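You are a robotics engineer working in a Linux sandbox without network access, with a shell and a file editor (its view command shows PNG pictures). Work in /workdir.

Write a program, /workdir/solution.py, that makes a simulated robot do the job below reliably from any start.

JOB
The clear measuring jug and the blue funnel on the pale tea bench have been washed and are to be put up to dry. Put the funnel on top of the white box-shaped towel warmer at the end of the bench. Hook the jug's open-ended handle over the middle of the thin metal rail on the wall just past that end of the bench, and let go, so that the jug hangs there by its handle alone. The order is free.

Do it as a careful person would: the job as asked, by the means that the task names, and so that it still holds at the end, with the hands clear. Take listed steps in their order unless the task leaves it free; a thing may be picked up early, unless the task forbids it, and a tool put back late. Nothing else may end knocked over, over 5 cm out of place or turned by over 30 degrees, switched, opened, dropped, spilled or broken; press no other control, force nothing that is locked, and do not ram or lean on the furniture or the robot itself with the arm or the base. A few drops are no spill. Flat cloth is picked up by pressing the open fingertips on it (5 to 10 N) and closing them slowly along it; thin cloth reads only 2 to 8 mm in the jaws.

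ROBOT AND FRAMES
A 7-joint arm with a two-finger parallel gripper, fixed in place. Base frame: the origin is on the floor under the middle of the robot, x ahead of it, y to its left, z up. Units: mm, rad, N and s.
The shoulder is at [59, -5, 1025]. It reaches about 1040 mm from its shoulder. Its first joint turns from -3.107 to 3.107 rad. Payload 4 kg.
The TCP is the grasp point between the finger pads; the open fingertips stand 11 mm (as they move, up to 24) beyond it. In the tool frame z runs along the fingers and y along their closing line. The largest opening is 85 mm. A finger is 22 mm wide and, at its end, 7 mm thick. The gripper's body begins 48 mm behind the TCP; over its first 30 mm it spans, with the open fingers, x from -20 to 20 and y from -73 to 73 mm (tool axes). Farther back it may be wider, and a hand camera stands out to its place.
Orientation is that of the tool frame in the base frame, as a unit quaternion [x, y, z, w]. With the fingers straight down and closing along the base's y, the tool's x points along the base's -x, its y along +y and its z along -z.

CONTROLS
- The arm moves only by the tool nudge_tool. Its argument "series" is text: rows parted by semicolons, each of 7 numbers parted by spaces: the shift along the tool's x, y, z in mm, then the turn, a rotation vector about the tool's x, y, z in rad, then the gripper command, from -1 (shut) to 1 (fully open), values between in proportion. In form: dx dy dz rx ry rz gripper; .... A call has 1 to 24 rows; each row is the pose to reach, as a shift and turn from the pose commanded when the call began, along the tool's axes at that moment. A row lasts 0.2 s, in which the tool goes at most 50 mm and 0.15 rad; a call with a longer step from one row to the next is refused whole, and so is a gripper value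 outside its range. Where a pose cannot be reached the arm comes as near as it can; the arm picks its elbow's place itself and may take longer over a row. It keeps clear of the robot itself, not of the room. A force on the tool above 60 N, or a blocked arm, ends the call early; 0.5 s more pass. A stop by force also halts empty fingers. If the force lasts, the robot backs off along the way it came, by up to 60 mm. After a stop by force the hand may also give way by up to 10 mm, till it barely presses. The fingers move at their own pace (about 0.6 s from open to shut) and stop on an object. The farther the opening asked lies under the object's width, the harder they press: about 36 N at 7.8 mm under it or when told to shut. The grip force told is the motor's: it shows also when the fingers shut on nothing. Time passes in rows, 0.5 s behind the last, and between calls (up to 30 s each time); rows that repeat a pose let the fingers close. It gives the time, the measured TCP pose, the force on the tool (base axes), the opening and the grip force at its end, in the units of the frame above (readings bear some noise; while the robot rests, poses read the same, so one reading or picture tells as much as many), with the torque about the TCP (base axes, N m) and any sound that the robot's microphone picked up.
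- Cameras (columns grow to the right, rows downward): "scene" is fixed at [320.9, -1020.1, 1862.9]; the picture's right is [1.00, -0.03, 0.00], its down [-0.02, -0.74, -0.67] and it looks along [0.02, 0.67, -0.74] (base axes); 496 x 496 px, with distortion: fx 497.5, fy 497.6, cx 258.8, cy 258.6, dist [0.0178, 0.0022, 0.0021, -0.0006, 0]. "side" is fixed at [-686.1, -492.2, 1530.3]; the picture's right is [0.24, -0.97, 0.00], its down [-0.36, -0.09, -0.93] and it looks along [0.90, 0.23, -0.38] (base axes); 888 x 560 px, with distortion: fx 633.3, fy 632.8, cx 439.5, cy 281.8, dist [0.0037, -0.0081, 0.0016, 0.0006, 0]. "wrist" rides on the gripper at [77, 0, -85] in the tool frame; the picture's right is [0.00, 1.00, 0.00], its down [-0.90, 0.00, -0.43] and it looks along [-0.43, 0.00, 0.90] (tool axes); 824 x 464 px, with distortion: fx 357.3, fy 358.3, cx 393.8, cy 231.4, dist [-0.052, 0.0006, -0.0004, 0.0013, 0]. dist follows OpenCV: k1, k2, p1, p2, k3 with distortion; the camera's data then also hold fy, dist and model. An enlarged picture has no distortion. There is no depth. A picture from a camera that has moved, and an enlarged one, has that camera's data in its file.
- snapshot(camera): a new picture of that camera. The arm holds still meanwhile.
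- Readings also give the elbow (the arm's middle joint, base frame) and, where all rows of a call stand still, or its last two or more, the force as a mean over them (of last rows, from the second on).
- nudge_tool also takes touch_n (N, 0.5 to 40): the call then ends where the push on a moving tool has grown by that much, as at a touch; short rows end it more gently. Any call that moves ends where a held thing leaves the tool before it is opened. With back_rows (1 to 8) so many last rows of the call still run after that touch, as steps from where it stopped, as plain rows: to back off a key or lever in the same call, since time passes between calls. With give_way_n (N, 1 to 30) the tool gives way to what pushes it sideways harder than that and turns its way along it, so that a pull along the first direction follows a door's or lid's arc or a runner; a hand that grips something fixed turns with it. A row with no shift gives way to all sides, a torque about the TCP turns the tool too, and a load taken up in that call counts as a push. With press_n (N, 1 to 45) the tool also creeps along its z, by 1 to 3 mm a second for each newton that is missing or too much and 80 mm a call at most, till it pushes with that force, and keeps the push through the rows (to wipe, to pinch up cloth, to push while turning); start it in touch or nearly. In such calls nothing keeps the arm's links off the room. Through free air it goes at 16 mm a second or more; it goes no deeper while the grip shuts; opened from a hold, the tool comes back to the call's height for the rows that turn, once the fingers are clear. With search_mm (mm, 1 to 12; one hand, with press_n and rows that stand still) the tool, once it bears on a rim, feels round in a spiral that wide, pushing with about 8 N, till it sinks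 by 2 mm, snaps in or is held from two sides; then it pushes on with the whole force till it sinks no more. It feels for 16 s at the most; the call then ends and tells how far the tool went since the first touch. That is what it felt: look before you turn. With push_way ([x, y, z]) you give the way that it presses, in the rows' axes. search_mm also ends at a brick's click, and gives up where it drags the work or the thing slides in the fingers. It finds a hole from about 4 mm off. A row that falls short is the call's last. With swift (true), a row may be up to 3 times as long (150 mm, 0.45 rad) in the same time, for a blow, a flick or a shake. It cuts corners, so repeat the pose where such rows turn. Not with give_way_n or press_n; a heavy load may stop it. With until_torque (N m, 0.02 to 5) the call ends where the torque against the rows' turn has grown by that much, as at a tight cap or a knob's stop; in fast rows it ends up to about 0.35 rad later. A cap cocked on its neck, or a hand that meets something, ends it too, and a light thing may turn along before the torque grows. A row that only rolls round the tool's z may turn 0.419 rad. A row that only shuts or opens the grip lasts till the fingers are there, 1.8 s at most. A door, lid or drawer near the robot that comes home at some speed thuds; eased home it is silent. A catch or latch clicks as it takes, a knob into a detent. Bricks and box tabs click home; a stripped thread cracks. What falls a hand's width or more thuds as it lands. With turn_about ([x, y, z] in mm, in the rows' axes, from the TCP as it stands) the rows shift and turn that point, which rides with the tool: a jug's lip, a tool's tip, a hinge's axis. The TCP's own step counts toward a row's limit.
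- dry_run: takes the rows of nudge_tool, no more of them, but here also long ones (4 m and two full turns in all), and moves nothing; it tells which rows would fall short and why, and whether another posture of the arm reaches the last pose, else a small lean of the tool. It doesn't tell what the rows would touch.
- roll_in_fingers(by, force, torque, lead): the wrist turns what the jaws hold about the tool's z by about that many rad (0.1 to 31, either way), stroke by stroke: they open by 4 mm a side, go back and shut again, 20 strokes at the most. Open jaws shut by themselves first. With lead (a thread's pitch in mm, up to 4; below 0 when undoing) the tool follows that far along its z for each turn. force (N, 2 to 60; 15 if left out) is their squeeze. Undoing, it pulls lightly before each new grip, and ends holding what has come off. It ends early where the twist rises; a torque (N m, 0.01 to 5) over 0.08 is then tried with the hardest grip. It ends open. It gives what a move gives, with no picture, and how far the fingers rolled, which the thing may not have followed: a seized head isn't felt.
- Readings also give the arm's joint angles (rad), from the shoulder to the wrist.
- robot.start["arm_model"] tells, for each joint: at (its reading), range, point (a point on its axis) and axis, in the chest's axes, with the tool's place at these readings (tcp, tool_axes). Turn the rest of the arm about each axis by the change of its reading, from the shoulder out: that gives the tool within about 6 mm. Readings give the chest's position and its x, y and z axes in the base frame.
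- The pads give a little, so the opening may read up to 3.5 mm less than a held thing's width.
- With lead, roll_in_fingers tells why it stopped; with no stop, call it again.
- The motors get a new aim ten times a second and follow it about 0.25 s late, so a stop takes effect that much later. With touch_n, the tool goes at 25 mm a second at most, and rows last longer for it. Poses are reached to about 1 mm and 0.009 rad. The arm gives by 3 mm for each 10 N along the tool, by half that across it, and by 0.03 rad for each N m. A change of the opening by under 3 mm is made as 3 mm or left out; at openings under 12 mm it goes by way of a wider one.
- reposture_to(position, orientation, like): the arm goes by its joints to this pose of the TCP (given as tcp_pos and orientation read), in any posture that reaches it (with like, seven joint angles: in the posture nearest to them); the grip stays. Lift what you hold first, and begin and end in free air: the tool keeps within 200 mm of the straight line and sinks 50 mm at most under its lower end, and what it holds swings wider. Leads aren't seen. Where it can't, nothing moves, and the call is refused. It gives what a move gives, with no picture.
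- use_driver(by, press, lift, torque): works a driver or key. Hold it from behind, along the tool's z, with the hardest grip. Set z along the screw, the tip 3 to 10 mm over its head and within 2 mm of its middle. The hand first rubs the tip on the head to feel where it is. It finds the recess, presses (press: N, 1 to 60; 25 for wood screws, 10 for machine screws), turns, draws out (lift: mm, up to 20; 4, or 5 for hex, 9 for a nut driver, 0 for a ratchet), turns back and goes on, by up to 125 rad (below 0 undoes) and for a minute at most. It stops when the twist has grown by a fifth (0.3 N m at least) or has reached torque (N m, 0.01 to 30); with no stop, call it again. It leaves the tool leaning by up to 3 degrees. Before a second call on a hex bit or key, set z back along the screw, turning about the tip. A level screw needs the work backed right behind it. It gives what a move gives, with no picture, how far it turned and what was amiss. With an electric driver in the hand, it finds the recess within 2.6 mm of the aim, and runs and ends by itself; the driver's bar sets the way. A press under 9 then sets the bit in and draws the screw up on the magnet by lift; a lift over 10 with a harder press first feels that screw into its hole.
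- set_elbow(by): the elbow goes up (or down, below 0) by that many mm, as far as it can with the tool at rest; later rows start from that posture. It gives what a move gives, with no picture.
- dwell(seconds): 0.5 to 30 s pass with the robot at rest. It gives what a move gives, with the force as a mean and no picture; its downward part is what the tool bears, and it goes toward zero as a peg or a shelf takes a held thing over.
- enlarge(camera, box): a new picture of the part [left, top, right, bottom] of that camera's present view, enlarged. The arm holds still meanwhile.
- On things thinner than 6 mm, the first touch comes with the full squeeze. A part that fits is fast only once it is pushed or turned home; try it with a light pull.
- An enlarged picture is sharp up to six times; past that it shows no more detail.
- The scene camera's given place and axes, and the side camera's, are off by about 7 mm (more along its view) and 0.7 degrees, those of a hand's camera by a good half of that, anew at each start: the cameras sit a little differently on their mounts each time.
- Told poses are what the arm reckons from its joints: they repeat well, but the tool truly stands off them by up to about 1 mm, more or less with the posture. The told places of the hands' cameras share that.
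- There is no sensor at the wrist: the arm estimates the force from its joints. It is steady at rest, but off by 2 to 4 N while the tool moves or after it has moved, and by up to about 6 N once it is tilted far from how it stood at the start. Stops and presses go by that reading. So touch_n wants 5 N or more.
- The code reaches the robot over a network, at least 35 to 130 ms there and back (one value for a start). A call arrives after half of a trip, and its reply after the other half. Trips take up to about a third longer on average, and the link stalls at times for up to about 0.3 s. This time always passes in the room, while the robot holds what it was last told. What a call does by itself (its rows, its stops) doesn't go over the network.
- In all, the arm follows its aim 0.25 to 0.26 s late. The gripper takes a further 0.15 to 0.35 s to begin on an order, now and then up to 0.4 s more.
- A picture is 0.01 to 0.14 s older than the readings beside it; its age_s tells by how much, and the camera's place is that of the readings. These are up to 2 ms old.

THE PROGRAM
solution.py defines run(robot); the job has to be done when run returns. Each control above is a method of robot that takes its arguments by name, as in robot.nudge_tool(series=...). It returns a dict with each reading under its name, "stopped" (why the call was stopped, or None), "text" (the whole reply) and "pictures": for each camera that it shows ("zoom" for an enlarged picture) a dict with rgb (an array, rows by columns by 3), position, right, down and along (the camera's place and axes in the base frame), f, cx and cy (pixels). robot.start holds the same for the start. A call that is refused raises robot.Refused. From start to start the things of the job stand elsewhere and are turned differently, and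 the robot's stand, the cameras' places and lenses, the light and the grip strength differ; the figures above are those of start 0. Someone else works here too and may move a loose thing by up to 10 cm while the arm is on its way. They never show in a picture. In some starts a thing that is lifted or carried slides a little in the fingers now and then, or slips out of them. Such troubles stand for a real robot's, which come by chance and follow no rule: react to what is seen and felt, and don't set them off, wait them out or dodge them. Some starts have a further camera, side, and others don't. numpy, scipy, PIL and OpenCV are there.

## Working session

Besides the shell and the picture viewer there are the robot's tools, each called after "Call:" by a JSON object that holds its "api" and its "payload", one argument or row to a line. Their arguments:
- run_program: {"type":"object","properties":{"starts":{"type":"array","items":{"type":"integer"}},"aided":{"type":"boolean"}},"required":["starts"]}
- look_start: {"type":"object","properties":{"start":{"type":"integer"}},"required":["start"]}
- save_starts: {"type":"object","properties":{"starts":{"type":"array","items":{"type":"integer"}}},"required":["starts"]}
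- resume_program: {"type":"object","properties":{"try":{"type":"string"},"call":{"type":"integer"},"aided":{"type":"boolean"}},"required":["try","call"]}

Start 0 reads:
clock: 0.0
tcp_pos: [371.0, -43.0, 1129.3]
orientation: [0.0, 1.0, 0.001, 0.0]
contact_force: [0.0, 0.0, 0.0]
moment: [0.0, 0.0, 0.0]
grip_width: 85.3
finger_force: 0.1
joint angles: [-0.197, 0.002, -0.054, 1.592, -0.002, 1.55, -2.998]
elbow: [59.0, -5.1, 1446.1]
chest position: [0.1, 0.0, 1024.8]
chest axes: [[1.0, 0.0, 0.0], [0.0, 1.0, 0.0], [0.0, 0.0, 1.0]]
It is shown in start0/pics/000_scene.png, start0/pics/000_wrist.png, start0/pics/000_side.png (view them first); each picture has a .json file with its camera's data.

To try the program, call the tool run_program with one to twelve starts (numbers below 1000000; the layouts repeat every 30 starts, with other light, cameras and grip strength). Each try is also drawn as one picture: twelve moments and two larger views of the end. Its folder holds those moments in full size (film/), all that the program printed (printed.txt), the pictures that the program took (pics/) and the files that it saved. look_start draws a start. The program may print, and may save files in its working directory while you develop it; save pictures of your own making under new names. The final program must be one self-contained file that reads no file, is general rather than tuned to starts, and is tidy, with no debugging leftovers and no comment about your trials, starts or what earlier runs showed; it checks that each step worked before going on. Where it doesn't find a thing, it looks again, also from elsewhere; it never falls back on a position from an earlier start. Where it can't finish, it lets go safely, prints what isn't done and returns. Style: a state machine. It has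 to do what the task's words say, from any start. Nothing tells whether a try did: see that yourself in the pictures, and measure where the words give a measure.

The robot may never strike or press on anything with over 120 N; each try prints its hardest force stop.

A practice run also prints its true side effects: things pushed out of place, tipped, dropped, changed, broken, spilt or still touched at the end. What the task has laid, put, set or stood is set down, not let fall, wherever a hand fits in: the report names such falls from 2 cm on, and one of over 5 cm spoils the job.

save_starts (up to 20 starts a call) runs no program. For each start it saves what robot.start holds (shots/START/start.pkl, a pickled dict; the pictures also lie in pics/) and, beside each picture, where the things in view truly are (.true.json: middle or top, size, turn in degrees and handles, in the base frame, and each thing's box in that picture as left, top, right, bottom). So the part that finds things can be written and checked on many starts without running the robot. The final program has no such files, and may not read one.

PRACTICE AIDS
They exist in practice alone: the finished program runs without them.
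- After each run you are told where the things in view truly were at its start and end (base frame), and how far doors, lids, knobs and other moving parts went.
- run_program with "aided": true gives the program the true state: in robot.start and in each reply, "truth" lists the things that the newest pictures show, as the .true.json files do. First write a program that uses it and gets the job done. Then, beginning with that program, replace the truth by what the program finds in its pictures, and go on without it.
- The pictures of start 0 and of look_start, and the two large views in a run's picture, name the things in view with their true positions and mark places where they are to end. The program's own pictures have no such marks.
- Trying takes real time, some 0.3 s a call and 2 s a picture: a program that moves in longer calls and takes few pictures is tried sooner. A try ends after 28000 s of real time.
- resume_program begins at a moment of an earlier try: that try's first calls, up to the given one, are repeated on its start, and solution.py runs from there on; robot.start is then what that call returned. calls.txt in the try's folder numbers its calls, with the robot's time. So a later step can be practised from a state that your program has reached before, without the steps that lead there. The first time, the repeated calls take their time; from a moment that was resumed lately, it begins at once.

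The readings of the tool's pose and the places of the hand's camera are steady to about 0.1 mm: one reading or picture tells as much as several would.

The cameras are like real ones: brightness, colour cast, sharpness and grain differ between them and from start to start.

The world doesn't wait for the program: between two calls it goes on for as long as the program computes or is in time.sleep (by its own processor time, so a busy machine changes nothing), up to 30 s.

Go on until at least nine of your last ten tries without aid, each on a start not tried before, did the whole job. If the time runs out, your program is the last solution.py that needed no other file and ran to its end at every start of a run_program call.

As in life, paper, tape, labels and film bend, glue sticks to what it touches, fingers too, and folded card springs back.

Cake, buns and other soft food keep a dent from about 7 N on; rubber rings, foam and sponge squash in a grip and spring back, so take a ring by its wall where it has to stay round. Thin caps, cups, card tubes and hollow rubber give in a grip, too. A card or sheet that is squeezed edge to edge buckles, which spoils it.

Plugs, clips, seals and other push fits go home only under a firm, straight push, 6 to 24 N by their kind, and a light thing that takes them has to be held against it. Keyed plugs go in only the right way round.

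```bash
cd /workdir && ls -laR . | head -50 && for f in start0/pics/*.json; do echo $f; cat $f; echo; done; nproc; free -g; python3 -c "import cv2, scipy, numpy; print(cv2.__version__, scipy.__version__, numpy.__version__)"; pip list 2>/dev/null
```

```text
.:
total 16
drwxr-xr-x  4 agent agent 4096 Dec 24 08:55 .
drwxr-xr-x 22 root  root  4096 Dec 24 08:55 ..
drwxr-xr-x  2 agent agent 4096 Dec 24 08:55 pics
drwxr-xr-x  3 agent agent 4096 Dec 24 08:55 start0

./pics:
total 8
drwxr-xr-x 2 agent agent 4096 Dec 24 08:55 .
drwxr-xr-x 4 agent agent 4096 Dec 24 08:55 ..

./start0:
total 12
drwxr-xr-x 3 agent agent 4096 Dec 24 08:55 .
drwxr-xr-x 4 agent agent 4096 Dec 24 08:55 ..
drwxr-xr-x 2 agent agent 4096 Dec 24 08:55 pics

./start0/pics:
total 1448
drwxr-xr-x 2 agent agent   4096 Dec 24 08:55 .
drwxr-xr-x 3 agent agent   4096 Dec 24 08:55 ..
-rw-r--r-- 1 agent agent    276 Jan  1  1970 000_scene.json
-rw-r--r-- 1 agent agent 346291 Jan  1  1970 000_scene.png
-rw-r--r-- 1 agent agent    272 Jan  1  1970 000_side.json
-rw-r--r-- 1 agent agent 598687 Jan  1  1970 000_side.png
-rw-r--r-- 1 agent agent    271 Jan  1  1970 000_wrist.json
-rw-r--r-- 1 agent agent 510387 Jan  1  1970 000_wrist.png
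start0/pics/000_scene.json
{"position": [320.9, -1020.1, 1862.9], "right": [0.9995, -0.0326, 0.0], "down": [-0.0241, -0.7404, -0.6717], "along": [0.0219, 0.6714, -0.7408], "f": 497.5, "cx": 258.8, "cy": 258.6, "fy": 497.6, "dist": [0.0178, 0.0022, 0.0021, -0.0006, 0], "model": "radial", "age_s": 0.092}
start0/pics/000_side.json
{"position": [-686.1, -492.2, 1530.3], "right": [0.2436, -0.9699, 0.0], "down": [-0.364, -0.0914, -0.9269], "along": [0.899, 0.2258, -0.3753], "f": 633.3, "cx": 439.5, "cy": 281.8, "fy": 632.8, "dist": [0.0037, -0.0081, 0.0016, 0.0006, 0], "model": "radial", "age_s": 0.1}
start0/pics/000_wrist.json
{"position": [294.5, -43.4, 1214.2], "right": [-0.0008, 1.0, 0.0011], "down": [0.9026, 0.0003, 0.4304], "along": [0.4304, 0.0012, -0.9026], "f": 357.3, "cx": 393.8, "cy": 231.4, "fy": 358.3, "dist": [-0.052, 0.0006, -0.0004, 0.0013, 0], "model": "radial", "age_s": 0.018}
2
               total        used        free      shared  buff/cache   available
Mem:               3           0           3           0           0           3
Swap:              0           0           0
4.12.0 1.16.1 2.3.5
```

View /workdir/start0/pics/000_scene.png

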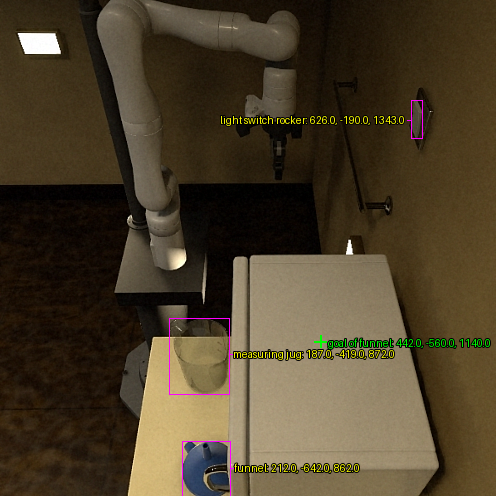

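View /workdir/start0/pics/000_wrist.png

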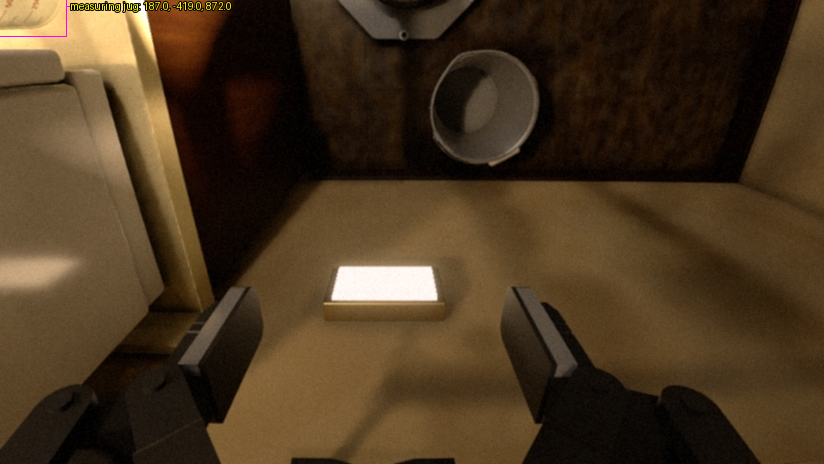

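View /workdir/start0/pics/000_side.png

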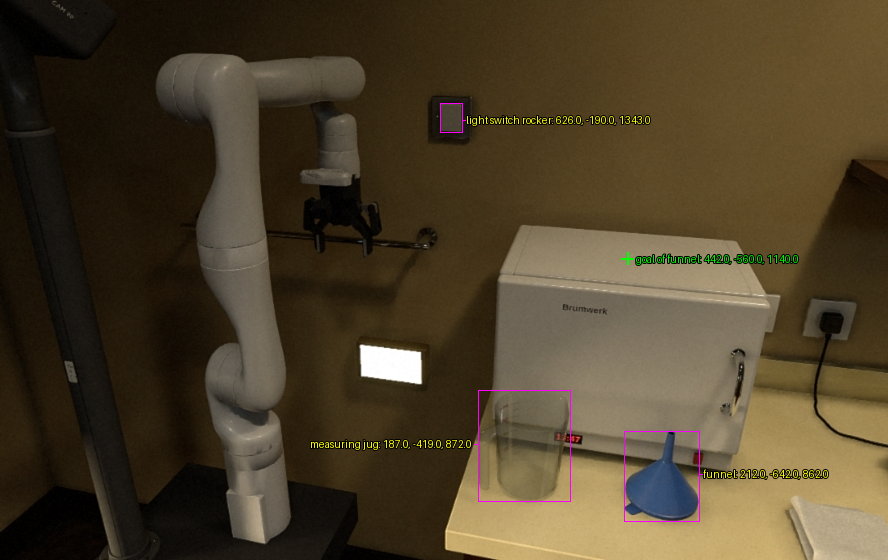

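Call:
{"api": "save_starts", "payload": {
  "starts": [0,1,2,3,4,5,6,7,8,9,10,11,12,13,14,15,16,17,18,19]
}}

```text
shots/0: start.pkl, pics/000_scene.true.json, pics/000_wrist.true.json, pics/000_side.true.json
shots/1: start.pkl, pics/000_scene.true.json, pics/000_wrist.true.json, pics/000_side.true.json
shots/2: start.pkl, pics/000_scene.true.json, pics/000_wrist.true.json, pics/000_side.true.json
shots/3: start.pkl, pics/000_scene.true.json, pics/000_wrist.true.json, pics/000_side.true.json
shots/4: start.pkl, pics/000_scene.true.json, pics/000_wrist.true.json, pics/000_side.true.json
shots/5: start.pkl, pics/000_scene.true.json, pics/000_wrist.true.json, pics/000_side.true.json
shots/6: start.pkl, pics/000_scene.true.json, pics/000_wrist.true.json, pics/000_side.true.json
shots/7: start.pkl, pics/000_scene.true.json, pics/000_wrist.true.json, pics/000_side.true.json
shots/8: start.pkl, pics/000_scene.true.json, pics/000_wrist.true.json, pics/000_side.true.json
shots/9: start.pkl, pics/000_scene.true.json, pics/000_wrist.true.json, pics/000_side.true.json
shots/10: start.pkl, pics/000_scene.true.json, pics/000_wrist.true.json, pics/000_side.true.json
shots/11: start.pkl, pics/000_scene.true.json, pics/000_wrist.true.json, pics/000_side.true.json
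shots/12: start.pkl, pics/000_scene.true.json, pics/000_wrist.true.json, pics/000_side.true.json
shots/13: start.pkl, pics/000_scene.true.json, pics/000_wrist.true.json, pics/000_side.true.json
shots/14: start.pkl, pics/000_scene.true.json, pics/000_wrist.true.json, pics/000_side.true.json
shots/15: start.pkl, pics/000_scene.true.json, pics/000_wrist.true.json, pics/000_side.true.json
shots/16: start.pkl, pics/000_scene.true.json, pics/000_wrist.true.json, pics/000_side.true.json
shots/17: start.pkl, pics/000_scene.true.json, pics/000_wrist.true.json, pics/000_side.true.json
shots/18: start.pkl, pics/000_scene.true.json, pics/000_wrist.true.json, pics/000_side.true.json
shots/19: start.pkl, pics/000_scene.true.json, pics/000_wrist.true.json, pics/000_side.true.json
```

```bash
cd /workdir && ls shots/0 shots/0/pics; for f in shots/0/pics/*.true.json; do echo $f; cat $f; echo; done; python3 -c "
import pickle
d=pickle.load(open('shots/0/start.pkl','rb'))
for k,v in d.items():
    if k=='pictures':
        for c,p in v.items(): print(c,{a:(b if a!='rgb' else b.shape) for a,b in p.items()})
    else: print(k,v)
"
```

```text
shots/0:
pics
start.pkl

shots/0/pics:
000_scene.json
000_scene.png
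000_scene.true.json
000_side.json
000_side.png
000_side.true.json
000_wrist.json
000_wrist.png
000_wrist.true.json
shots/0/pics/000_scene.true.json
{"time_s": 0.0, "things": [{"name": "funnel", "centre": [212.0, -642.0, 862.0], "size": [135.0, 115.0, 125.0], "yaw": 134.0, "tilt": 0, "foot_top_z": [800.0, 925.0], "box": [182, 441, 230, 499]}, {"name": "towel warmer top", "top": [442.0, -560.0, 1140.0], "size": [400.0, 255.0], "yaw": -90.0}, {"name": "measuring jug", "centre": [187.0, -419.0, 872.0], "size": [173.0, 120.0, 145.0], "yaw": 137.0, "tilt": 0, "foot_top_z": [800.0, 945.0], "handles": [[128.0, -365.0, 880.0]], "box": [169, 318, 229, 394]}, {"name": "cloth rail bar", "top": [574.0, 150.0, 1083.0], "size": [500.0, 18.0], "yaw": -90.0}, {"name": "light switch rocker", "centre": [626.0, -190.0, 1343.0], "handles": [[626.0, -190.0, 1323.0]], "moves": "turns", "axis": [0.0, -1.0, 0.0], "pivot": [627.0, -190.0, 1343.0], "now": 7.0, "shut_open": [-7.0, 7.0], "box": [411, 100, 422, 138]}]}
shots/0/pics/000_side.true.json
{"time_s": 0.0, "things": [{"name": "funnel", "centre": [212.0, -642.0, 862.0], "size": [135.0, 115.0, 125.0], "yaw": 134.0, "tilt": 0, "foot_top_z": [800.0, 925.0], "box": [624, 431, 699, 521]}, {"name": "towel warmer top", "top": [442.0, -560.0, 1140.0], "size": [400.0, 255.0], "yaw": -90.0}, {"name": "measuring jug", "centre": [187.0, -419.0, 872.0], "size": [173.0, 120.0, 145.0], "yaw": 137.0, "tilt": 0, "foot_top_z": [800.0, 945.0], "handles": [[128.0, -365.0, 880.0]], "box": [478, 390, 570, 501]}, {"name": "cloth rail bar", "top": [574.0, 150.0, 1083.0], "size": [500.0, 18.0], "yaw": -90.0}, {"name": "light switch rocker", "centre": [626.0, -190.0, 1343.0], "handles": [[626.0, -190.0, 1323.0]], "moves": "turns", "axis": [0.0, -1.0, 0.0], "pivot": [627.0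, -190.0, 1343.0], "now": 7.0, "shut_open": [-7.0, 7.0], "box": [440, 103, 462, 132]}]}
shots/0/pics/000_wrist.true.json
{"time_s": 0.0, "things": [{"name": "funnel", "centre": [212.0, -642.0, 862.0], "size": [135.0, 115.0, 125.0], "yaw": 134.0, "tilt": 0, "foot_top_z": [800.0, 925.0]}, {"name": "towel warmer top", "top": [442.0, -560.0, 1140.0], "size": [400.0, 255.0], "yaw": -90.0}, {"name": "measuring jug", "centre": [187.0, -419.0, 872.0], "size": [173.0, 120.0, 145.0], "yaw": 137.0, "tilt": 0, "foot_top_z": [800.0, 945.0], "handles": [[128.0, -365.0, 880.0]], "box": [-37, -20, 66, 36]}, {"name": "cloth rail bar", "top": [574.0, 150.0, 1083.0], "size": [500.0, 18.0], "yaw": -90.0}, {"name": "light switch rocker", "centre": [626.0, -190.0, 1343.0], "handles": [[626.0, -190.0, 1323.0]], "moves": "turns", "axis": [0.0, -1.0, 0.0], "pivot": [627.0, -190.0, 1343.0], "now": 7.0, "shut_open": [-7.0, 7.0]}]}
stopped None
text clock: 0.0
tcp_pos: [371.0, -43.0, 1129.3]
orientation: [0.0, 1.0, 0.001, 0.0]
contact_force: [0.0, 0.0, 0.0]
moment: [0.0, 0.0, 0.0]
grip_width: 85.3
finger_force: 0.1
joint angles: [-0.197, 0.002, -0.054, 1.592, -0.002, 1.55, -2.998]
elbow: [59.0, -5.1, 1446.1]
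chest position: [0.1, 0.0, 1024.8]
chest axes: [[1.0, 0.0, 0.0], [0.0, 1.0, 0.0], [0.0, 0.0, 1.0]]
clock 0.0
tcp_pos [371.0, -43.0, 1129.3]
orientation [0.0, 1.0, 0.001, 0.0]
contact_force [0.0, 0.0, 0.0]
moment [0.0, 0.0, 0.0]
grip_width 85.3
finger_force 0.1
joint angles [-0.197, 0.002, -0.054, 1.592, -0.002, 1.55, -2.998]
elbow [59.0, -5.1, 1446.1]
chest position [0.1, 0.0, 1024.8]
chest axes [[1.0, 0.0, 0.0], [0.0, 1.0, 0.0], [0.0, 0.0, 1.0]]
scene {'position': array([  320.9, -1020.1,  1862.9]), 'right': array([ 0.9995, -0.0326,  0.    ]), 'down': array([-0.0241, -0.7404, -0.6717]), 'along': array([ 0.0219,  0.6714, -0.7408]), 'f': 497.5, 'cx': 258.8, 'cy': 258.6, 'fy': 497.6, 'dist': array([ 0.0178,  0.0022,  0.0021, -0.0006,  0.    ]), 'model': 'radial', 'age_s': 0.092, 'rgb': (496, 496, 3)}
wrist {'position': array([ 294.5,  -43.4, 1214.2]), 'right': array([-8.0e-04,  1.0e+00,  1.1e-03]), 'down': array([9.026e-01, 3.000e-04, 4.304e-01]), 'along': array([ 0.4304,  0.0012, -0.9026]), 'f': 357.3, 'cx': 393.8, 'cy': 231.4, 'fy': 358.3, 'dist': array([-0.052 ,  0.0006, -0.0004,  0.0013,  0.    ]), 'model': 'radial', 'age_s': 0.018, 'rgb': (464, 824, 3)}
side {'position': array([-686.1, -492.2, 1530.3]), 'right': array([ 0.2436, -0.9699,  0.    ]), 'down': array([-0.364 , -0.0914, -0.9269]), 'along': array([ 0.899 ,  0.2258, -0.3753]), 'f': 633.3, 'cx': 439.5, 'cy': 281.8, 'fy': 632.8, 'dist': array([ 0.0037, -0.0081,  0.0016,  0.0006,  0.    ]), 'model': 'radial', 'age_s': 0.1, 'rgb': (560, 888, 3)}
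arm_model {'at': [-0.19635, 0.00105, -0.05411, 1.59139, -0.00105, 1.54933, -2.99882], 'range': [[-3.05433, 3.05433], [-2.19911, 2.19911], [-3.05433, 3.05433], [0.03491, 2.53073], [-3.05433, 3.05433], [-2.04204, 2.04204], [-3.05433, 3.05433]], 'point': [[60.0, 0.0, -128.4], [58.9, -5.3, 0.0], [57.9, -11.6, 210.4], [59.0, -5.3, 420.8], [266.2, -28.5, 416.3], [371.1, -43.4, 414.0], [371.1, -43.0, 246.5]], 'axis': [[0.0, 0.0, 1.0], [0.1952, 0.9808, 0.0], [-0.001, 0.0002, -1.0], [0.1418, 0.9899, 0.0001], [-0.9897, 0.1417, 0.0216], [0.1418, 0.9899, 0.001], [0.0001, -0.0011, 1.0]], 'slides': [False, False, False, False, False, False, False], 'tcp': [371.1, -42.9, 104.5], 'tool_axes': [[-1.0, -0.0004, 0.0001], [-0.0004, 1.0, 0.0011], [-0.0001, 0.0011, -1.0]]}
```

Call:
{"api": "save_starts", "payload": {
  "starts": [20,21,22,23,24,25,26,27,28,29,30,31,32,33,34,35,36,37,38,39]
}}

```text
shots/20: start.pkl, pics/000_scene.true.json, pics/000_wrist.true.json, pics/000_side.true.json
shots/21: start.pkl, pics/000_scene.true.json, pics/000_wrist.true.json, pics/000_side.true.json
shots/22: start.pkl, pics/000_scene.true.json, pics/000_wrist.true.json, pics/000_side.true.json
shots/23: start.pkl, pics/000_scene.true.json, pics/000_wrist.true.json, pics/000_side.true.json
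shots/24: start.pkl, pics/000_scene.true.json, pics/000_wrist.true.json, pics/000_side.true.json
shots/25: start.pkl, pics/000_scene.true.json, pics/000_wrist.true.json, pics/000_side.true.json
shots/26: start.pkl, pics/000_scene.true.json, pics/000_wrist.true.json, pics/000_side.true.json
shots/27: start.pkl, pics/000_scene.true.json, pics/000_wrist.true.json, pics/000_side.true.json
shots/28: start.pkl, pics/000_scene.true.json, pics/000_wrist.true.json, pics/000_side.true.json
shots/29: start.pkl, pics/000_scene.true.json, pics/000_wrist.true.json, pics/000_side.true.json
shots/30: start.pkl, pics/000_scene.true.json, pics/000_wrist.true.json, pics/000_side.true.json
shots/31: start.pkl, pics/000_scene.true.json, pics/000_wrist.true.json, pics/000_side.true.json
shots/32: start.pkl, pics/000_scene.true.json, pics/000_wrist.true.json, pics/000_side.true.json
shots/33: start.pkl, pics/000_scene.true.json, pics/000_wrist.true.json, pics/000_side.true.json
shots/34: start.pkl, pics/000_scene.true.json, pics/000_wrist.true.json, pics/000_side.true.json
shots/35: start.pkl, pics/000_scene.true.json, pics/000_wrist.true.json, pics/000_side.true.json
shots/36: start.pkl, pics/000_scene.true.json, pics/000_wrist.true.json, pics/000_side.true.json
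shots/37: start.pkl, pics/000_scene.true.json, pics/000_wrist.true.json, pics/000_side.true.json
shots/38: start.pkl, pics/000_scene.true.json, pics/000_wrist.true.json, pics/000_side.true.json
shots/39: start.pkl, pics/000_scene.true.json, pics/000_wrist.true.json, pics/000_side.true.json
```

```bash
cd /workdir && cat > summ.py <<'E'
import pickle,json,glob,os
import numpy as np
for s in sorted(int(os.path.basename(p)) for p in glob.glob('shots/*')):
    d=pickle.load(open(f'shots/{s}/start.pkl','rb'))
    t={x['name']:x for x in json.load(open(f'shots/{s}/pics/000_scene.true.json'))['things']}
    f=t['funnel'];j=t['measuring jug'];w=t['towel warmer top'];r=t['cloth rail bar']
    print(s,'F',f['centre'],f['size'],f['yaw'],f['tilt'],'J',j['centre'],j['size'],j['yaw'],j['handles'],'W',w['top'],w['size'],w['yaw'],'R',r['top'],r['size'],r['yaw'],d['tcp_pos'],list(d['pictures']),d['pictures']['scene']['position'], [k for k in t if k not in('funnel','measuring jug','towel warmer top','cloth rail bar','light switch rocker')])
E
python3 summ.py | sed 's/\.0\b//g'
```

```text
0 F [212, -642, 862] [135, 115, 125] 134 0 J [187, -419, 872] [173, 120, 145] 137 [[128, -365, 880]] W [442, -560, 1140] [400, 255] -90 R [574, 150, 1083] [500, 18] -90 [371, -43, 1129.3] ['scene', 'wrist', 'side'] [  320.9 -1020.1  1862.9] []
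1 F [244, -697, 862] [135, 115, 125] 129 0 J [213, -427, 872] [173, 120, 145] 49 [[266, -367, 880]] W [492, -560, 1140] [400, 255] -90 R [624, 150, 1083] [500, 18] -90 [371.9, -35.5, 1129.1] ['scene', 'wrist', 'side'] [  -50.5 -1058.3  1755.4] []
2 F [221, -693, 862] [135, 115, 125] 12 0 J [163, -469, 872] [173, 120, 145] -88 [[166, -549, 880]] W [492, -560, 1140] [400, 255] -90 R [624, 150, 1083] [500, 18] -90 [371.2, -43.5, 1129.1] ['scene', 'wrist', 'side'] [-576.8 -417.9 1801.9] []
3 F [260, -676, 862] [135, 115, 125] 20 0 J [203, -426, 872] [173, 120, 145] 51 [[254, -363, 880]] W [492, -560, 1140] [400, 255] -90 R [624, 150, 1083] [500, 18] -90 [372.4, -32.9, 1129.2] ['scene', 'wrist', 'side'] [   12.  -1080.5  2265.2] []
4 F [186, -672, 862] [135, 115, 125] -17 0 J [182, -424, 872] [173, 120, 145] 75 [[203, -346, 880]] W [442, -560, 1140] [400, 255] -90 R [574, 150, 1083] [500, 18] -90 [370.3, -50.3, 1128.8] ['scene', 'wrist', 'side'] [-610.7 -668.9 2186.8] []
5 F [214, -770, 862] [135, 115, 125] 84 0 J [239, -499, 872] [173, 120, 145] 23 [[313, -467, 880]] W [492, -610, 1140] [400, 255] -90 R [624, 100, 1083] [500, 18] -90 [491.1, -88.7, 1129.5] ['scene', 'wrist', 'side'] [-359.3 -418.3 2018.8] []
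6 F [277, -772, 862] [135, 115, 125] 65 0 J [270, -514, 872] [173, 120, 145] -54 [[317, -579, 880]] W [542, -610, 1140] [400, 255] -90 R [674, 100, 1083] [500, 18] -90 [370.4, -47.8, 1129.1] ['scene', 'wrist', 'side'] [   99.6 -1060.1  1889.9] []
7 F [203, -675, 862] [135, 115, 125] -156 0 J [207, -390, 872] [173, 120, 145] 24 [[281, -357, 880]] W [492, -560, 1140] [400, 255] -90 R [624, 150, 1083] [500, 18] -90 [372.5, -31.2, 1129.4] ['scene', 'wrist', 'side'] [  462.9 -1170.9  2218.8] []
8 F [174, -602, 862] [135, 115, 125] 167 0 J [215, -368, 872] [173, 120, 145] -78 [[231, -447, 880]] W [442, -510, 1140] [400, 255] -90 R [574, 200, 1083] [500, 18] -90 [373.2, -13.8, 1129.5] ['scene', 'wrist', 'side'] [  242.4 -1008.3  1821.5] []
9 F [216, -723, 862] [135, 115, 125] 46 0 J [209, -445, 872] [173, 120, 145] -170 [[130, -459, 880]] W [492, -560, 1140] [400, 255] -90 R [624, 150, 1083] [500, 18] -90 [371.2, -41.5, 1129.3] ['scene', 'wrist', 'side'] [   43.  -1105.4  1773.2] []
10 F [166, -673, 862] [135, 115, 125] 168 0 J [184, -466, 872] [173, 120, 145] -118 [[146, -537, 880]] W [492, -560, 1140] [400, 255] -90 R [624, 150, 1083] [500, 18] -90 [371.6, -41.8, 1129.5] ['scene', 'wrist', 'side'] [   90.1 -1067.7  1789.5] []
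11 F [160, -739, 862] [135, 115, 125] 123 0 J [153, -508, 872] [173, 120, 145] 83 [[163, -429, 880]] W [442, -610, 1140] [400, 255] -90 R [574, 100, 1083] [500, 18] -90 [484.4, -117.3, 1129.3] ['scene', 'wrist', 'side'] [-159.6 -832.2 1984.2] []
12 F [262, -733, 862] [135, 115, 125] -98 0 J [244, -502, 872] [173, 120, 145] -95 [[236, -582, 880]] W [492, -560, 1140] [400, 255] -90 R [624, 150, 1083] [500, 18] -90 [372.3, -40.6, 1129.1] ['scene', 'wrist', 'side'] [  127.4 -1125.1  1752.2] []
13 F [149, -710, 862] [135, 115, 125] -85 0 J [120, -509, 872] [173, 120, 145] -105 [[100, -587, 880]] W [442, -560, 1140] [400, 255] -90 R [574, 150, 1083] [500, 18] -90 [489.8, -94.4, 1129.8] ['scene', 'wrist', 'side'] [-615.7 -174.3 1846.9] []
14 F [268, -670, 862] [135, 115, 125] -138 0 J [233, -408, 872] [173, 120, 145] -10 [[313, -422, 880]] W [542, -560, 1140] [400, 255] -90 R [674, 150, 1083] [500, 18] -90 [498.7, -20.2, 983.3] ['scene', 'wrist', 'side'] [-523.5 -350.9 1825.5] []
15 F [206, -688, 862] [135, 115, 125] -66 0 J [121, -449, 872] [173, 120, 145] -174 [[42, -457, 880]] W [442, -510, 1140] [400, 255] -90 R [574, 200, 1083] [500, 18] -90 [371.4, -38.4, 1129] ['scene', 'wrist', 'side'] [ 474.5 -775.5 2096.2] []
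16 F [215, -711, 862] [135, 115, 125] -78 0 J [270, -449, 872] [173, 120, 145] -69 [[298, -524, 880]] W [542, -610, 1140] [400, 255] -90 R [674, 100, 1083] [500, 18] -90 [372.5, -39.3, 1130] ['scene', 'wrist', 'side'] [   18.5 -1075.3  1804.2] []
17 F [209, -626, 862] [135, 115, 125] -180 0 J [202, -455, 872] [173, 120, 145] -166 [[124, -474, 880]] W [492, -560, 1140] [400, 255] -90 R [624, 150, 1083] [500, 18] -90 [372.2, -31, 1129.3] ['scene', 'wrist', 'side'] [   55.  -1252.6  2104.8] []
18 F [191, -724, 862] [135, 115, 125] 48 0 J [165, -497, 872] [173, 120, 145] -54 [[212, -562, 880]] W [442, -560, 1140] [400, 255] -90 R [574, 150, 1083] [500, 18] -90 [490.9, -88, 1129.5] ['scene', 'wrist', 'side'] [-248.  -894.7 1872.2] []
19 F [143, -685, 862] [135, 115, 125] -72 0 J [149, -419, 872] [173, 120, 145] -125 [[103, -485, 880]] W [442, -510, 1140] [400, 255] -90 R [574, 200, 1083] [500, 18] -90 [371.7, -37.6, 1129] ['scene', 'wrist', 'side'] [ 214.1 -828.3 2073.4] []
20 F [200, -726, 862] [135, 115, 125] 90 0 J [191, -577, 872] [173, 120, 145] -176 [[111, -583, 880]] W [492, -560, 1140] [400, 255] -90 R [624, 150, 1083] [500, 18] -90 [492.8, -78.2, 1129.6] ['scene', 'wrist', 'side'] [-182.8 -987.3 1765.3] []
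21 F [193, -634, 862] [135, 115, 125] 172 0 J [108, -412, 872] [173, 120, 145] -87 [[112, -492, 880]] W [442, -560, 1140] [400, 255] -90 R [574, 150, 1083] [500, 18] -90 [370.3, -47.9, 1129.1] ['scene', 'wrist', 'side'] [ 229.6 -859.5 2044.7] []
22 F [278, -588, 862] [135, 115, 125] 88 0 J [246, -383, 872] [173, 120, 145] -66 [[278, -457, 880]] W [542, -510, 1140] [400, 255] -90 R [674, 200, 1083] [500, 18] -90 [373, 11.8, 1129.3] ['scene', 'wrist', 'side'] [  495.8 -1195.6  2152.4] []
23 F [201, -675, 862] [135, 115, 125] 155 0 J [117, -411, 872] [173, 120, 145] -79 [[133, -490, 880]] W [442, -510, 1140] [400, 255] -90 R [574, 200, 1083] [500, 18] -90 [372.7, -34.6, 1129.4] ['scene', 'wrist', 'side'] [  179.6 -1079.8  1806.8] []
24 F [220, -623, 862] [135, 115, 125] 9 0 J [178, -374, 872] [173, 120, 145] -55 [[224, -440, 880]] W [492, -510, 1140] [400, 255] -90 R [624, 200, 1083] [500, 18] -90 [374.5, -8, 1129.5] ['scene', 'wrist', 'side'] [ 417.4 -764.9 2071.3] []
25 F [280, -705, 862] [135, 115, 125] 110 0 J [214, -468, 872] [173, 120, 145] -153 [[143, -504, 880]] W [492, -560, 1140] [400, 255] -90 R [624, 150, 1083] [500, 18] -90 [371.7, -36.4, 1128.8] ['scene', 'wrist', 'side'] [  -50.6 -1050.8  1758.9] []
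26 F [148, -695, 862] [135, 115, 125] 91 0 J [166, -428, 872] [173, 120, 145] -132 [[112, -487, 880]] W [442, -560, 1140] [400, 255] -90 R [574, 150, 1083] [500, 18] -90 [492.7, -77, 1129.3] ['scene', 'wrist', 'side'] [-487.5 -594.1 2331.4] []
27 F [280, -621, 862] [135, 115, 125] -132 0 J [278, -387, 872] [173, 120, 145] -88 [[280, -467, 880]] W [542, -560, 1140] [400, 255] -90 R [674, 150, 1083] [500, 18] -90 [499.4, -3.2, 983.3] ['scene', 'wrist', 'side'] [ 496.9  590.4 1941.2] []
28 F [194, -653, 862] [135, 115, 125] 90 0 J [250, -444, 872] [173, 120, 145] -63 [[286, -515, 880]] W [492, -510, 1140] [400, 255] -90 R [624, 200, 1083] [500, 18] -90 [373.3, -16, 1129.3] ['scene', 'wrist', 'side'] [-433.4 -330.9 1965.1] []
29 F [265, -771, 862] [135, 115, 125] -161 0 J [224, -549, 872] [173, 120, 145] 11 [[303, -534, 880]] W [492, -610, 1140] [400, 255] -90 R [624, 100, 1083] [500, 18] -90 [490.8, -89, 1129.2] ['scene', 'wrist', 'side'] [-140.8 -961.4 1874.7] []
30 F [212, -642, 862] [135, 115, 125] 134 0 J [187, -419, 872] [173, 120, 145] 137 [[128, -365, 880]] W [442, -560, 1140] [400, 255] -90 R [574, 150, 1083] [500, 18] -90 [371.4, -43.5, 1129.1] ['scene', 'wrist', 'side'] [  426.6 -1023.3  2329. ] []
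31 F [244, -697, 862] [135, 115, 125] 129 0 J [213, -427, 872] [173, 120, 145] 49 [[266, -367, 880]] W [492, -560, 1140] [400, 255] -90 R [624, 150, 1083] [500, 18] -90 [372.1, -35, 1128.8] ['scene', 'wrist', 'side'] [  174.3 -1033.2  1879.2] []
32 F [221, -693, 862] [135, 115, 125] 12 0 J [163, -469, 872] [173, 120, 145] -88 [[166, -549, 880]] W [492, -560, 1140] [400, 255] -90 R [624, 150, 1083] [500, 18] -90 [371.3, -43.8, 1129.5] ['scene', 'wrist', 'side'] [ 406.1  473.3 2058.8] []
33 F [260, -676, 862] [135, 115, 125] 20 0 J [203, -426, 872] [173, 120, 145] 51 [[254, -363, 880]] W [492, -560, 1140] [400, 255] -90 R [624, 150, 1083] [500, 18] -90 [372, -33.6, 1129.4] ['scene', 'wrist', 'side'] [ 255.6 -818.4 2064.4] []
34 F [186, -672, 862] [135, 115, 125] -17 0 J [182, -424, 872] [173, 120, 145] 75 [[203, -346, 880]] W [442, -560, 1140] [400, 255] -90 R [574, 150, 1083] [500, 18] -90 [369.9, -50.8, 1129.1] ['scene', 'wrist', 'side'] [-350.8 -323.1 2044.7] []
35 F [214, -770, 862] [135, 115, 125] 84 0 J [239, -499, 872] [173, 120, 145] 23 [[313, -467, 880]] W [492, -610, 1140] [400, 255] -90 R [624, 100, 1083] [500, 18] -90 [491.4, -88.7, 1129.5] ['scene', 'wrist', 'side'] [-293.9 -897.5 1812.4] []
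36 F [277, -772, 862] [135, 115, 125] 65 0 J [270, -514, 872] [173, 120, 145] -54 [[317, -579, 880]] W [542, -610, 1140] [400, 255] -90 R [674, 100, 1083] [500, 18] -90 [370.4, -48.5, 1129.3] ['scene', 'wrist', 'side'] [   84.2 -1151.4  2291.7] []
37 F [203, -675, 862] [135, 115, 125] -156 0 J [207, -390, 872] [173, 120, 145] 24 [[281, -357, 880]] W [492, -560, 1140] [400, 255] -90 R [624, 150, 1083] [500, 18] -90 [372.6, -31.5, 1129.5] ['scene', 'wrist', 'side'] [ 247.9  469.4 2055.2] []
38 F [174, -602, 862] [135, 115, 125] 167 0 J [215, -368, 872] [173, 120, 145] -78 [[231, -447, 880]] W [442, -510, 1140] [400, 255] -90 R [574, 200, 1083] [500, 18] -90 [373.7, -14.5, 1129.5] ['scene', 'wrist', 'side'] [  191.4 -1065.1  2267.2] []
39 F [216, -723, 862] [135, 115, 125] 46 0 J [209, -445, 872] [173, 120, 145] -170 [[130, -459, 880]] W [492, -560, 1140] [400, 255] -90 R [624, 150, 1083] [500, 18] -90 [371.6, -41.6, 1129.3] ['scene', 'wrist', 'side'] [  277.7 -1123.   1810.1] []
```

```bash
cd /workdir && cat > mont.py <<'E'
import sys,cv2,numpy as np
def mont(ims,cols,w,out=None,labels=None):
    h=max(int(i.shape[0]*w/i.shape[1]) for i in ims)
    rows=(len(ims)+cols-1)//cols
    M=np.zeros((rows*h,cols*w,3),np.uint8)
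    for k,i in enumerate(ims):
        if i.ndim==2: i=cv2.cvtColor(i,cv2.COLOR_GRAY2BGR)
        r=cv2.resize(i,(w,int(i.shape[0]*w/i.shape[1])),interpolation=cv2.INTER_AREA if i.shape[1]>w else cv2.INTER_CUBIC)
        if labels: cv2.putText(r,str(labels[k]),(4,16),0,0.55,(0,255,255),1)
        M[k//cols*h:k//cols*h+r.shape[0],k%cols*w:k%cols*w+w]=r
    if out: cv2.imwrite(out,M)
    return M
if __name__=='__main__':
    out,cols,w=sys.argv[1],int(sys.argv[2]),int(sys.argv[3])
    fs=sys.argv[4:]
    mont([cv2.imread(f) for f in fs],cols,w,out,[f[-22:] for f in fs])
E
python3 mont.py pics/m1.png 4 400 $(for i in 1 2 3 4 5 6 7 8 13 14 20 27; do echo shots/$i/pics/000_scene.png; done)
python3 mont.py pics/m2.png 3 560 $(for i in 1 2 3 5 6 13 14 20 27; do echo shots/$i/pics/000_side.png; done)
python3 - <<'E'
import pickle,numpy as np
from scipy.spatial.transform import Rotation as R
for s in range(0,40,2):
    d=pickle.load(open(f'/workdir/shots/{s}/start.pkl','rb'))
    w=d['pictures']['wrist'];Rm=R.from_quat(d['orientation']).as_matrix()
    print(s,w['rgb'].shape,(Rm.T@(w['position']-d['tcp_pos'])).round(1),(Rm.T@w['along']).round(3),w['f'],w['cx'],w['cy'],w['dist'],d['chest position'],d['pictures']['scene']['rgb'].shape,d['pictures']['side']['position'])
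E
```

```text
0 (464, 824, 3) [ 76.5  -0.2 -84.9] [-0.43  -0.001  0.903] 357.3 393.8 231.4 [-0.052   0.0006 -0.0004  0.0013  0.    ] [0.1, 0.0, 1024.8] (496, 496, 3) [-686.1 -492.2 1530.3]
2 (464, 824, 3) [ 76.6   0.  -85.1] [-0.43  -0.     0.903] 357.3 393.8 231.4 [-0.052   0.0006 -0.0004  0.0013  0.    ] [0.0, -0.1, 1024.7] (496, 496, 3) [ -180.2 -1166.6  1327.2]
4 (464, 824, 3) [ 77.5  -0.  -84.9] [-0.431  0.001  0.902] 357.3 393.8 231.4 [-0.052   0.0006 -0.0004  0.0013  0.    ] [-0.1, -0.2, 1024.9] (496, 496, 3) [   -9.9 -1159.   1550.7]
6 (464, 824, 3) [ 76.5   0.2 -85. ] [-0.429  0.     0.903] 357.3 393.8 231.4 [-0.052   0.0006 -0.0004  0.0013  0.    ] [0.0, -0.1, 1024.7] (496, 496, 3) [ -579.1 -1322.6  1466.3]
8 (464, 824, 3) [ 76.4   0.3 -84.7] [-0.431  0.     0.902] 357.3 393.8 231.4 [-0.052   0.0006 -0.0004  0.0013  0.    ] [0.1, -0.1, 1024.7] (496, 496, 3) [-501.  -860.  1395.9]
10 (464, 824, 3) [ 76.7  -0.4 -84.9] [-0.43   0.     0.903] 357.3 393.8 231.4 [-0.052   0.0006 -0.0004  0.0013  0.    ] [0.1, -0.1, 1024.6] (496, 496, 3) [   51.7 -1864.8  1899.8]
12 (464, 824, 3) [ 76.7  -0.2 -85.3] [-0.429 -0.     0.903] 357.3 393.8 231.4 [-0.052   0.0006 -0.0004  0.0013  0.    ] [-0.1, 0.2, 1024.8] (496, 496, 3) [ -366.8 -1031.1  1382.3]
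14 (464, 824, 3) [ 76.7   0.3 -84.9] [-0.43  -0.     0.903] 357.3 393.8 231.4 [-0.052   0.0006 -0.0004  0.0013  0.    ] [0.1, 0.0, 1024.6] (496, 496, 3) [ 444.3  869.8 1509.4]
16 (464, 824, 3) [ 76.6   0.7 -85. ] [-0.428 -0.     0.904] 357.3 393.8 231.4 [-0.052   0.0006 -0.0004  0.0013  0.    ] [-0.1, 0.0, 1024.9] (496, 496, 3) [ -393.2 -1029.5  1350.5]
18 (464, 824, 3) [ 76.9   0.1 -84.9] [-0.433  0.     0.902] 357.3 393.8 231.4 [-0.052   0.0006 -0.0004  0.0013  0.    ] [-0.1, -0.1, 1024.9] (496, 496, 3) [-677.2 -642.6 1538.9]
20 (464, 824, 3) [ 77.2   0.  -84.7] [-0.43   0.001  0.903] 357.3 393.8 231.4 [-0.052   0.0006 -0.0004  0.0013  0.    ] [-0.3, -0.3, 1024.8] (496, 496, 3) [-653.2 -699.5 1331.5]
22 (464, 824, 3) [ 76.6  -0.1 -84.9] [-0.43   0.     0.903] 357.3 393.8 231.4 [-0.052   0.0006 -0.0004  0.0013  0.    ] [-0.0, 0.0, 1024.7] (496, 496, 3) [  547.2 -1514.   1578.1]
24 (464, 824, 3) [ 76.7   0.4 -85.2] [-0.431 -0.002  0.903] 357.3 393.8 231.4 [-0.052   0.0006 -0.0004  0.0013  0.    ] [-0.0, 0.0, 1024.9] (496, 496, 3) [ -100.5 -1133.3  1415.4]
26 (464, 824, 3) [ 76.1  -0.1 -84.9] [-0.429 -0.     0.903] 357.3 393.8 231.4 [-0.052   0.0006 -0.0004  0.0013  0.    ] [0.0, -0.0, 1025.0] (496, 496, 3) [ -301.3 -1067.4  1470.8]
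28 (464, 824, 3) [ 76.2  -0.5 -85.1] [-0.429 -0.001  0.903] 357.3 393.8 231.4 [-0.052   0.0006 -0.0004  0.0013  0.    ] [0.2, 0.1, 1024.8] (496, 496, 3) [ -141.3 -1123.3  1379.3]
30 (464, 824, 3) [ 76.8  -0.4 -84.9] [-0.429  0.001  0.903] 357.3 393.8 231.4 [-0.052   0.0006 -0.0004  0.0013  0.    ] [-0.0, -0.1, 1024.7] (496, 496, 3) [ -302.2 -1074.6  1346.6]
32 (464, 824, 3) [ 77.2  -0.3 -85.2] [-0.429 -0.     0.903] 357.3 393.8 231.4 [-0.052   0.0006 -0.0004  0.0013  0.    ] [0.1, -0.0, 1024.9] (496, 496, 3) [  -10.9 -1187.4  1514.3]
34 (464, 824, 3) [ 76.6   0.3 -85.1] [-0.429  0.     0.903] 357.3 393.8 231.4 [-0.052   0.0006 -0.0004  0.0013  0.    ] [-0.1, 0.1, 1024.8] (496, 496, 3) [-470.  -923.4 1425.7]
36 (464, 824, 3) [ 76.8  -0.2 -84.9] [-0.43  -0.001  0.903] 357.3 393.8 231.4 [-0.052   0.0006 -0.0004  0.0013  0.    ] [-0.1, 0.0, 1025.0] (496, 496, 3) [-511.5 -858.3 1464.1]
38 (464, 824, 3) [ 76.7  -0.3 -85. ] [-0.431  0.001  0.902] 357.3 393.8 231.4 [-0.052   0.0006 -0.0004  0.0013  0.    ] [0.1, -0.0, 1024.9] (496, 496, 3) [  377.  -1154.2  1542.2]
```

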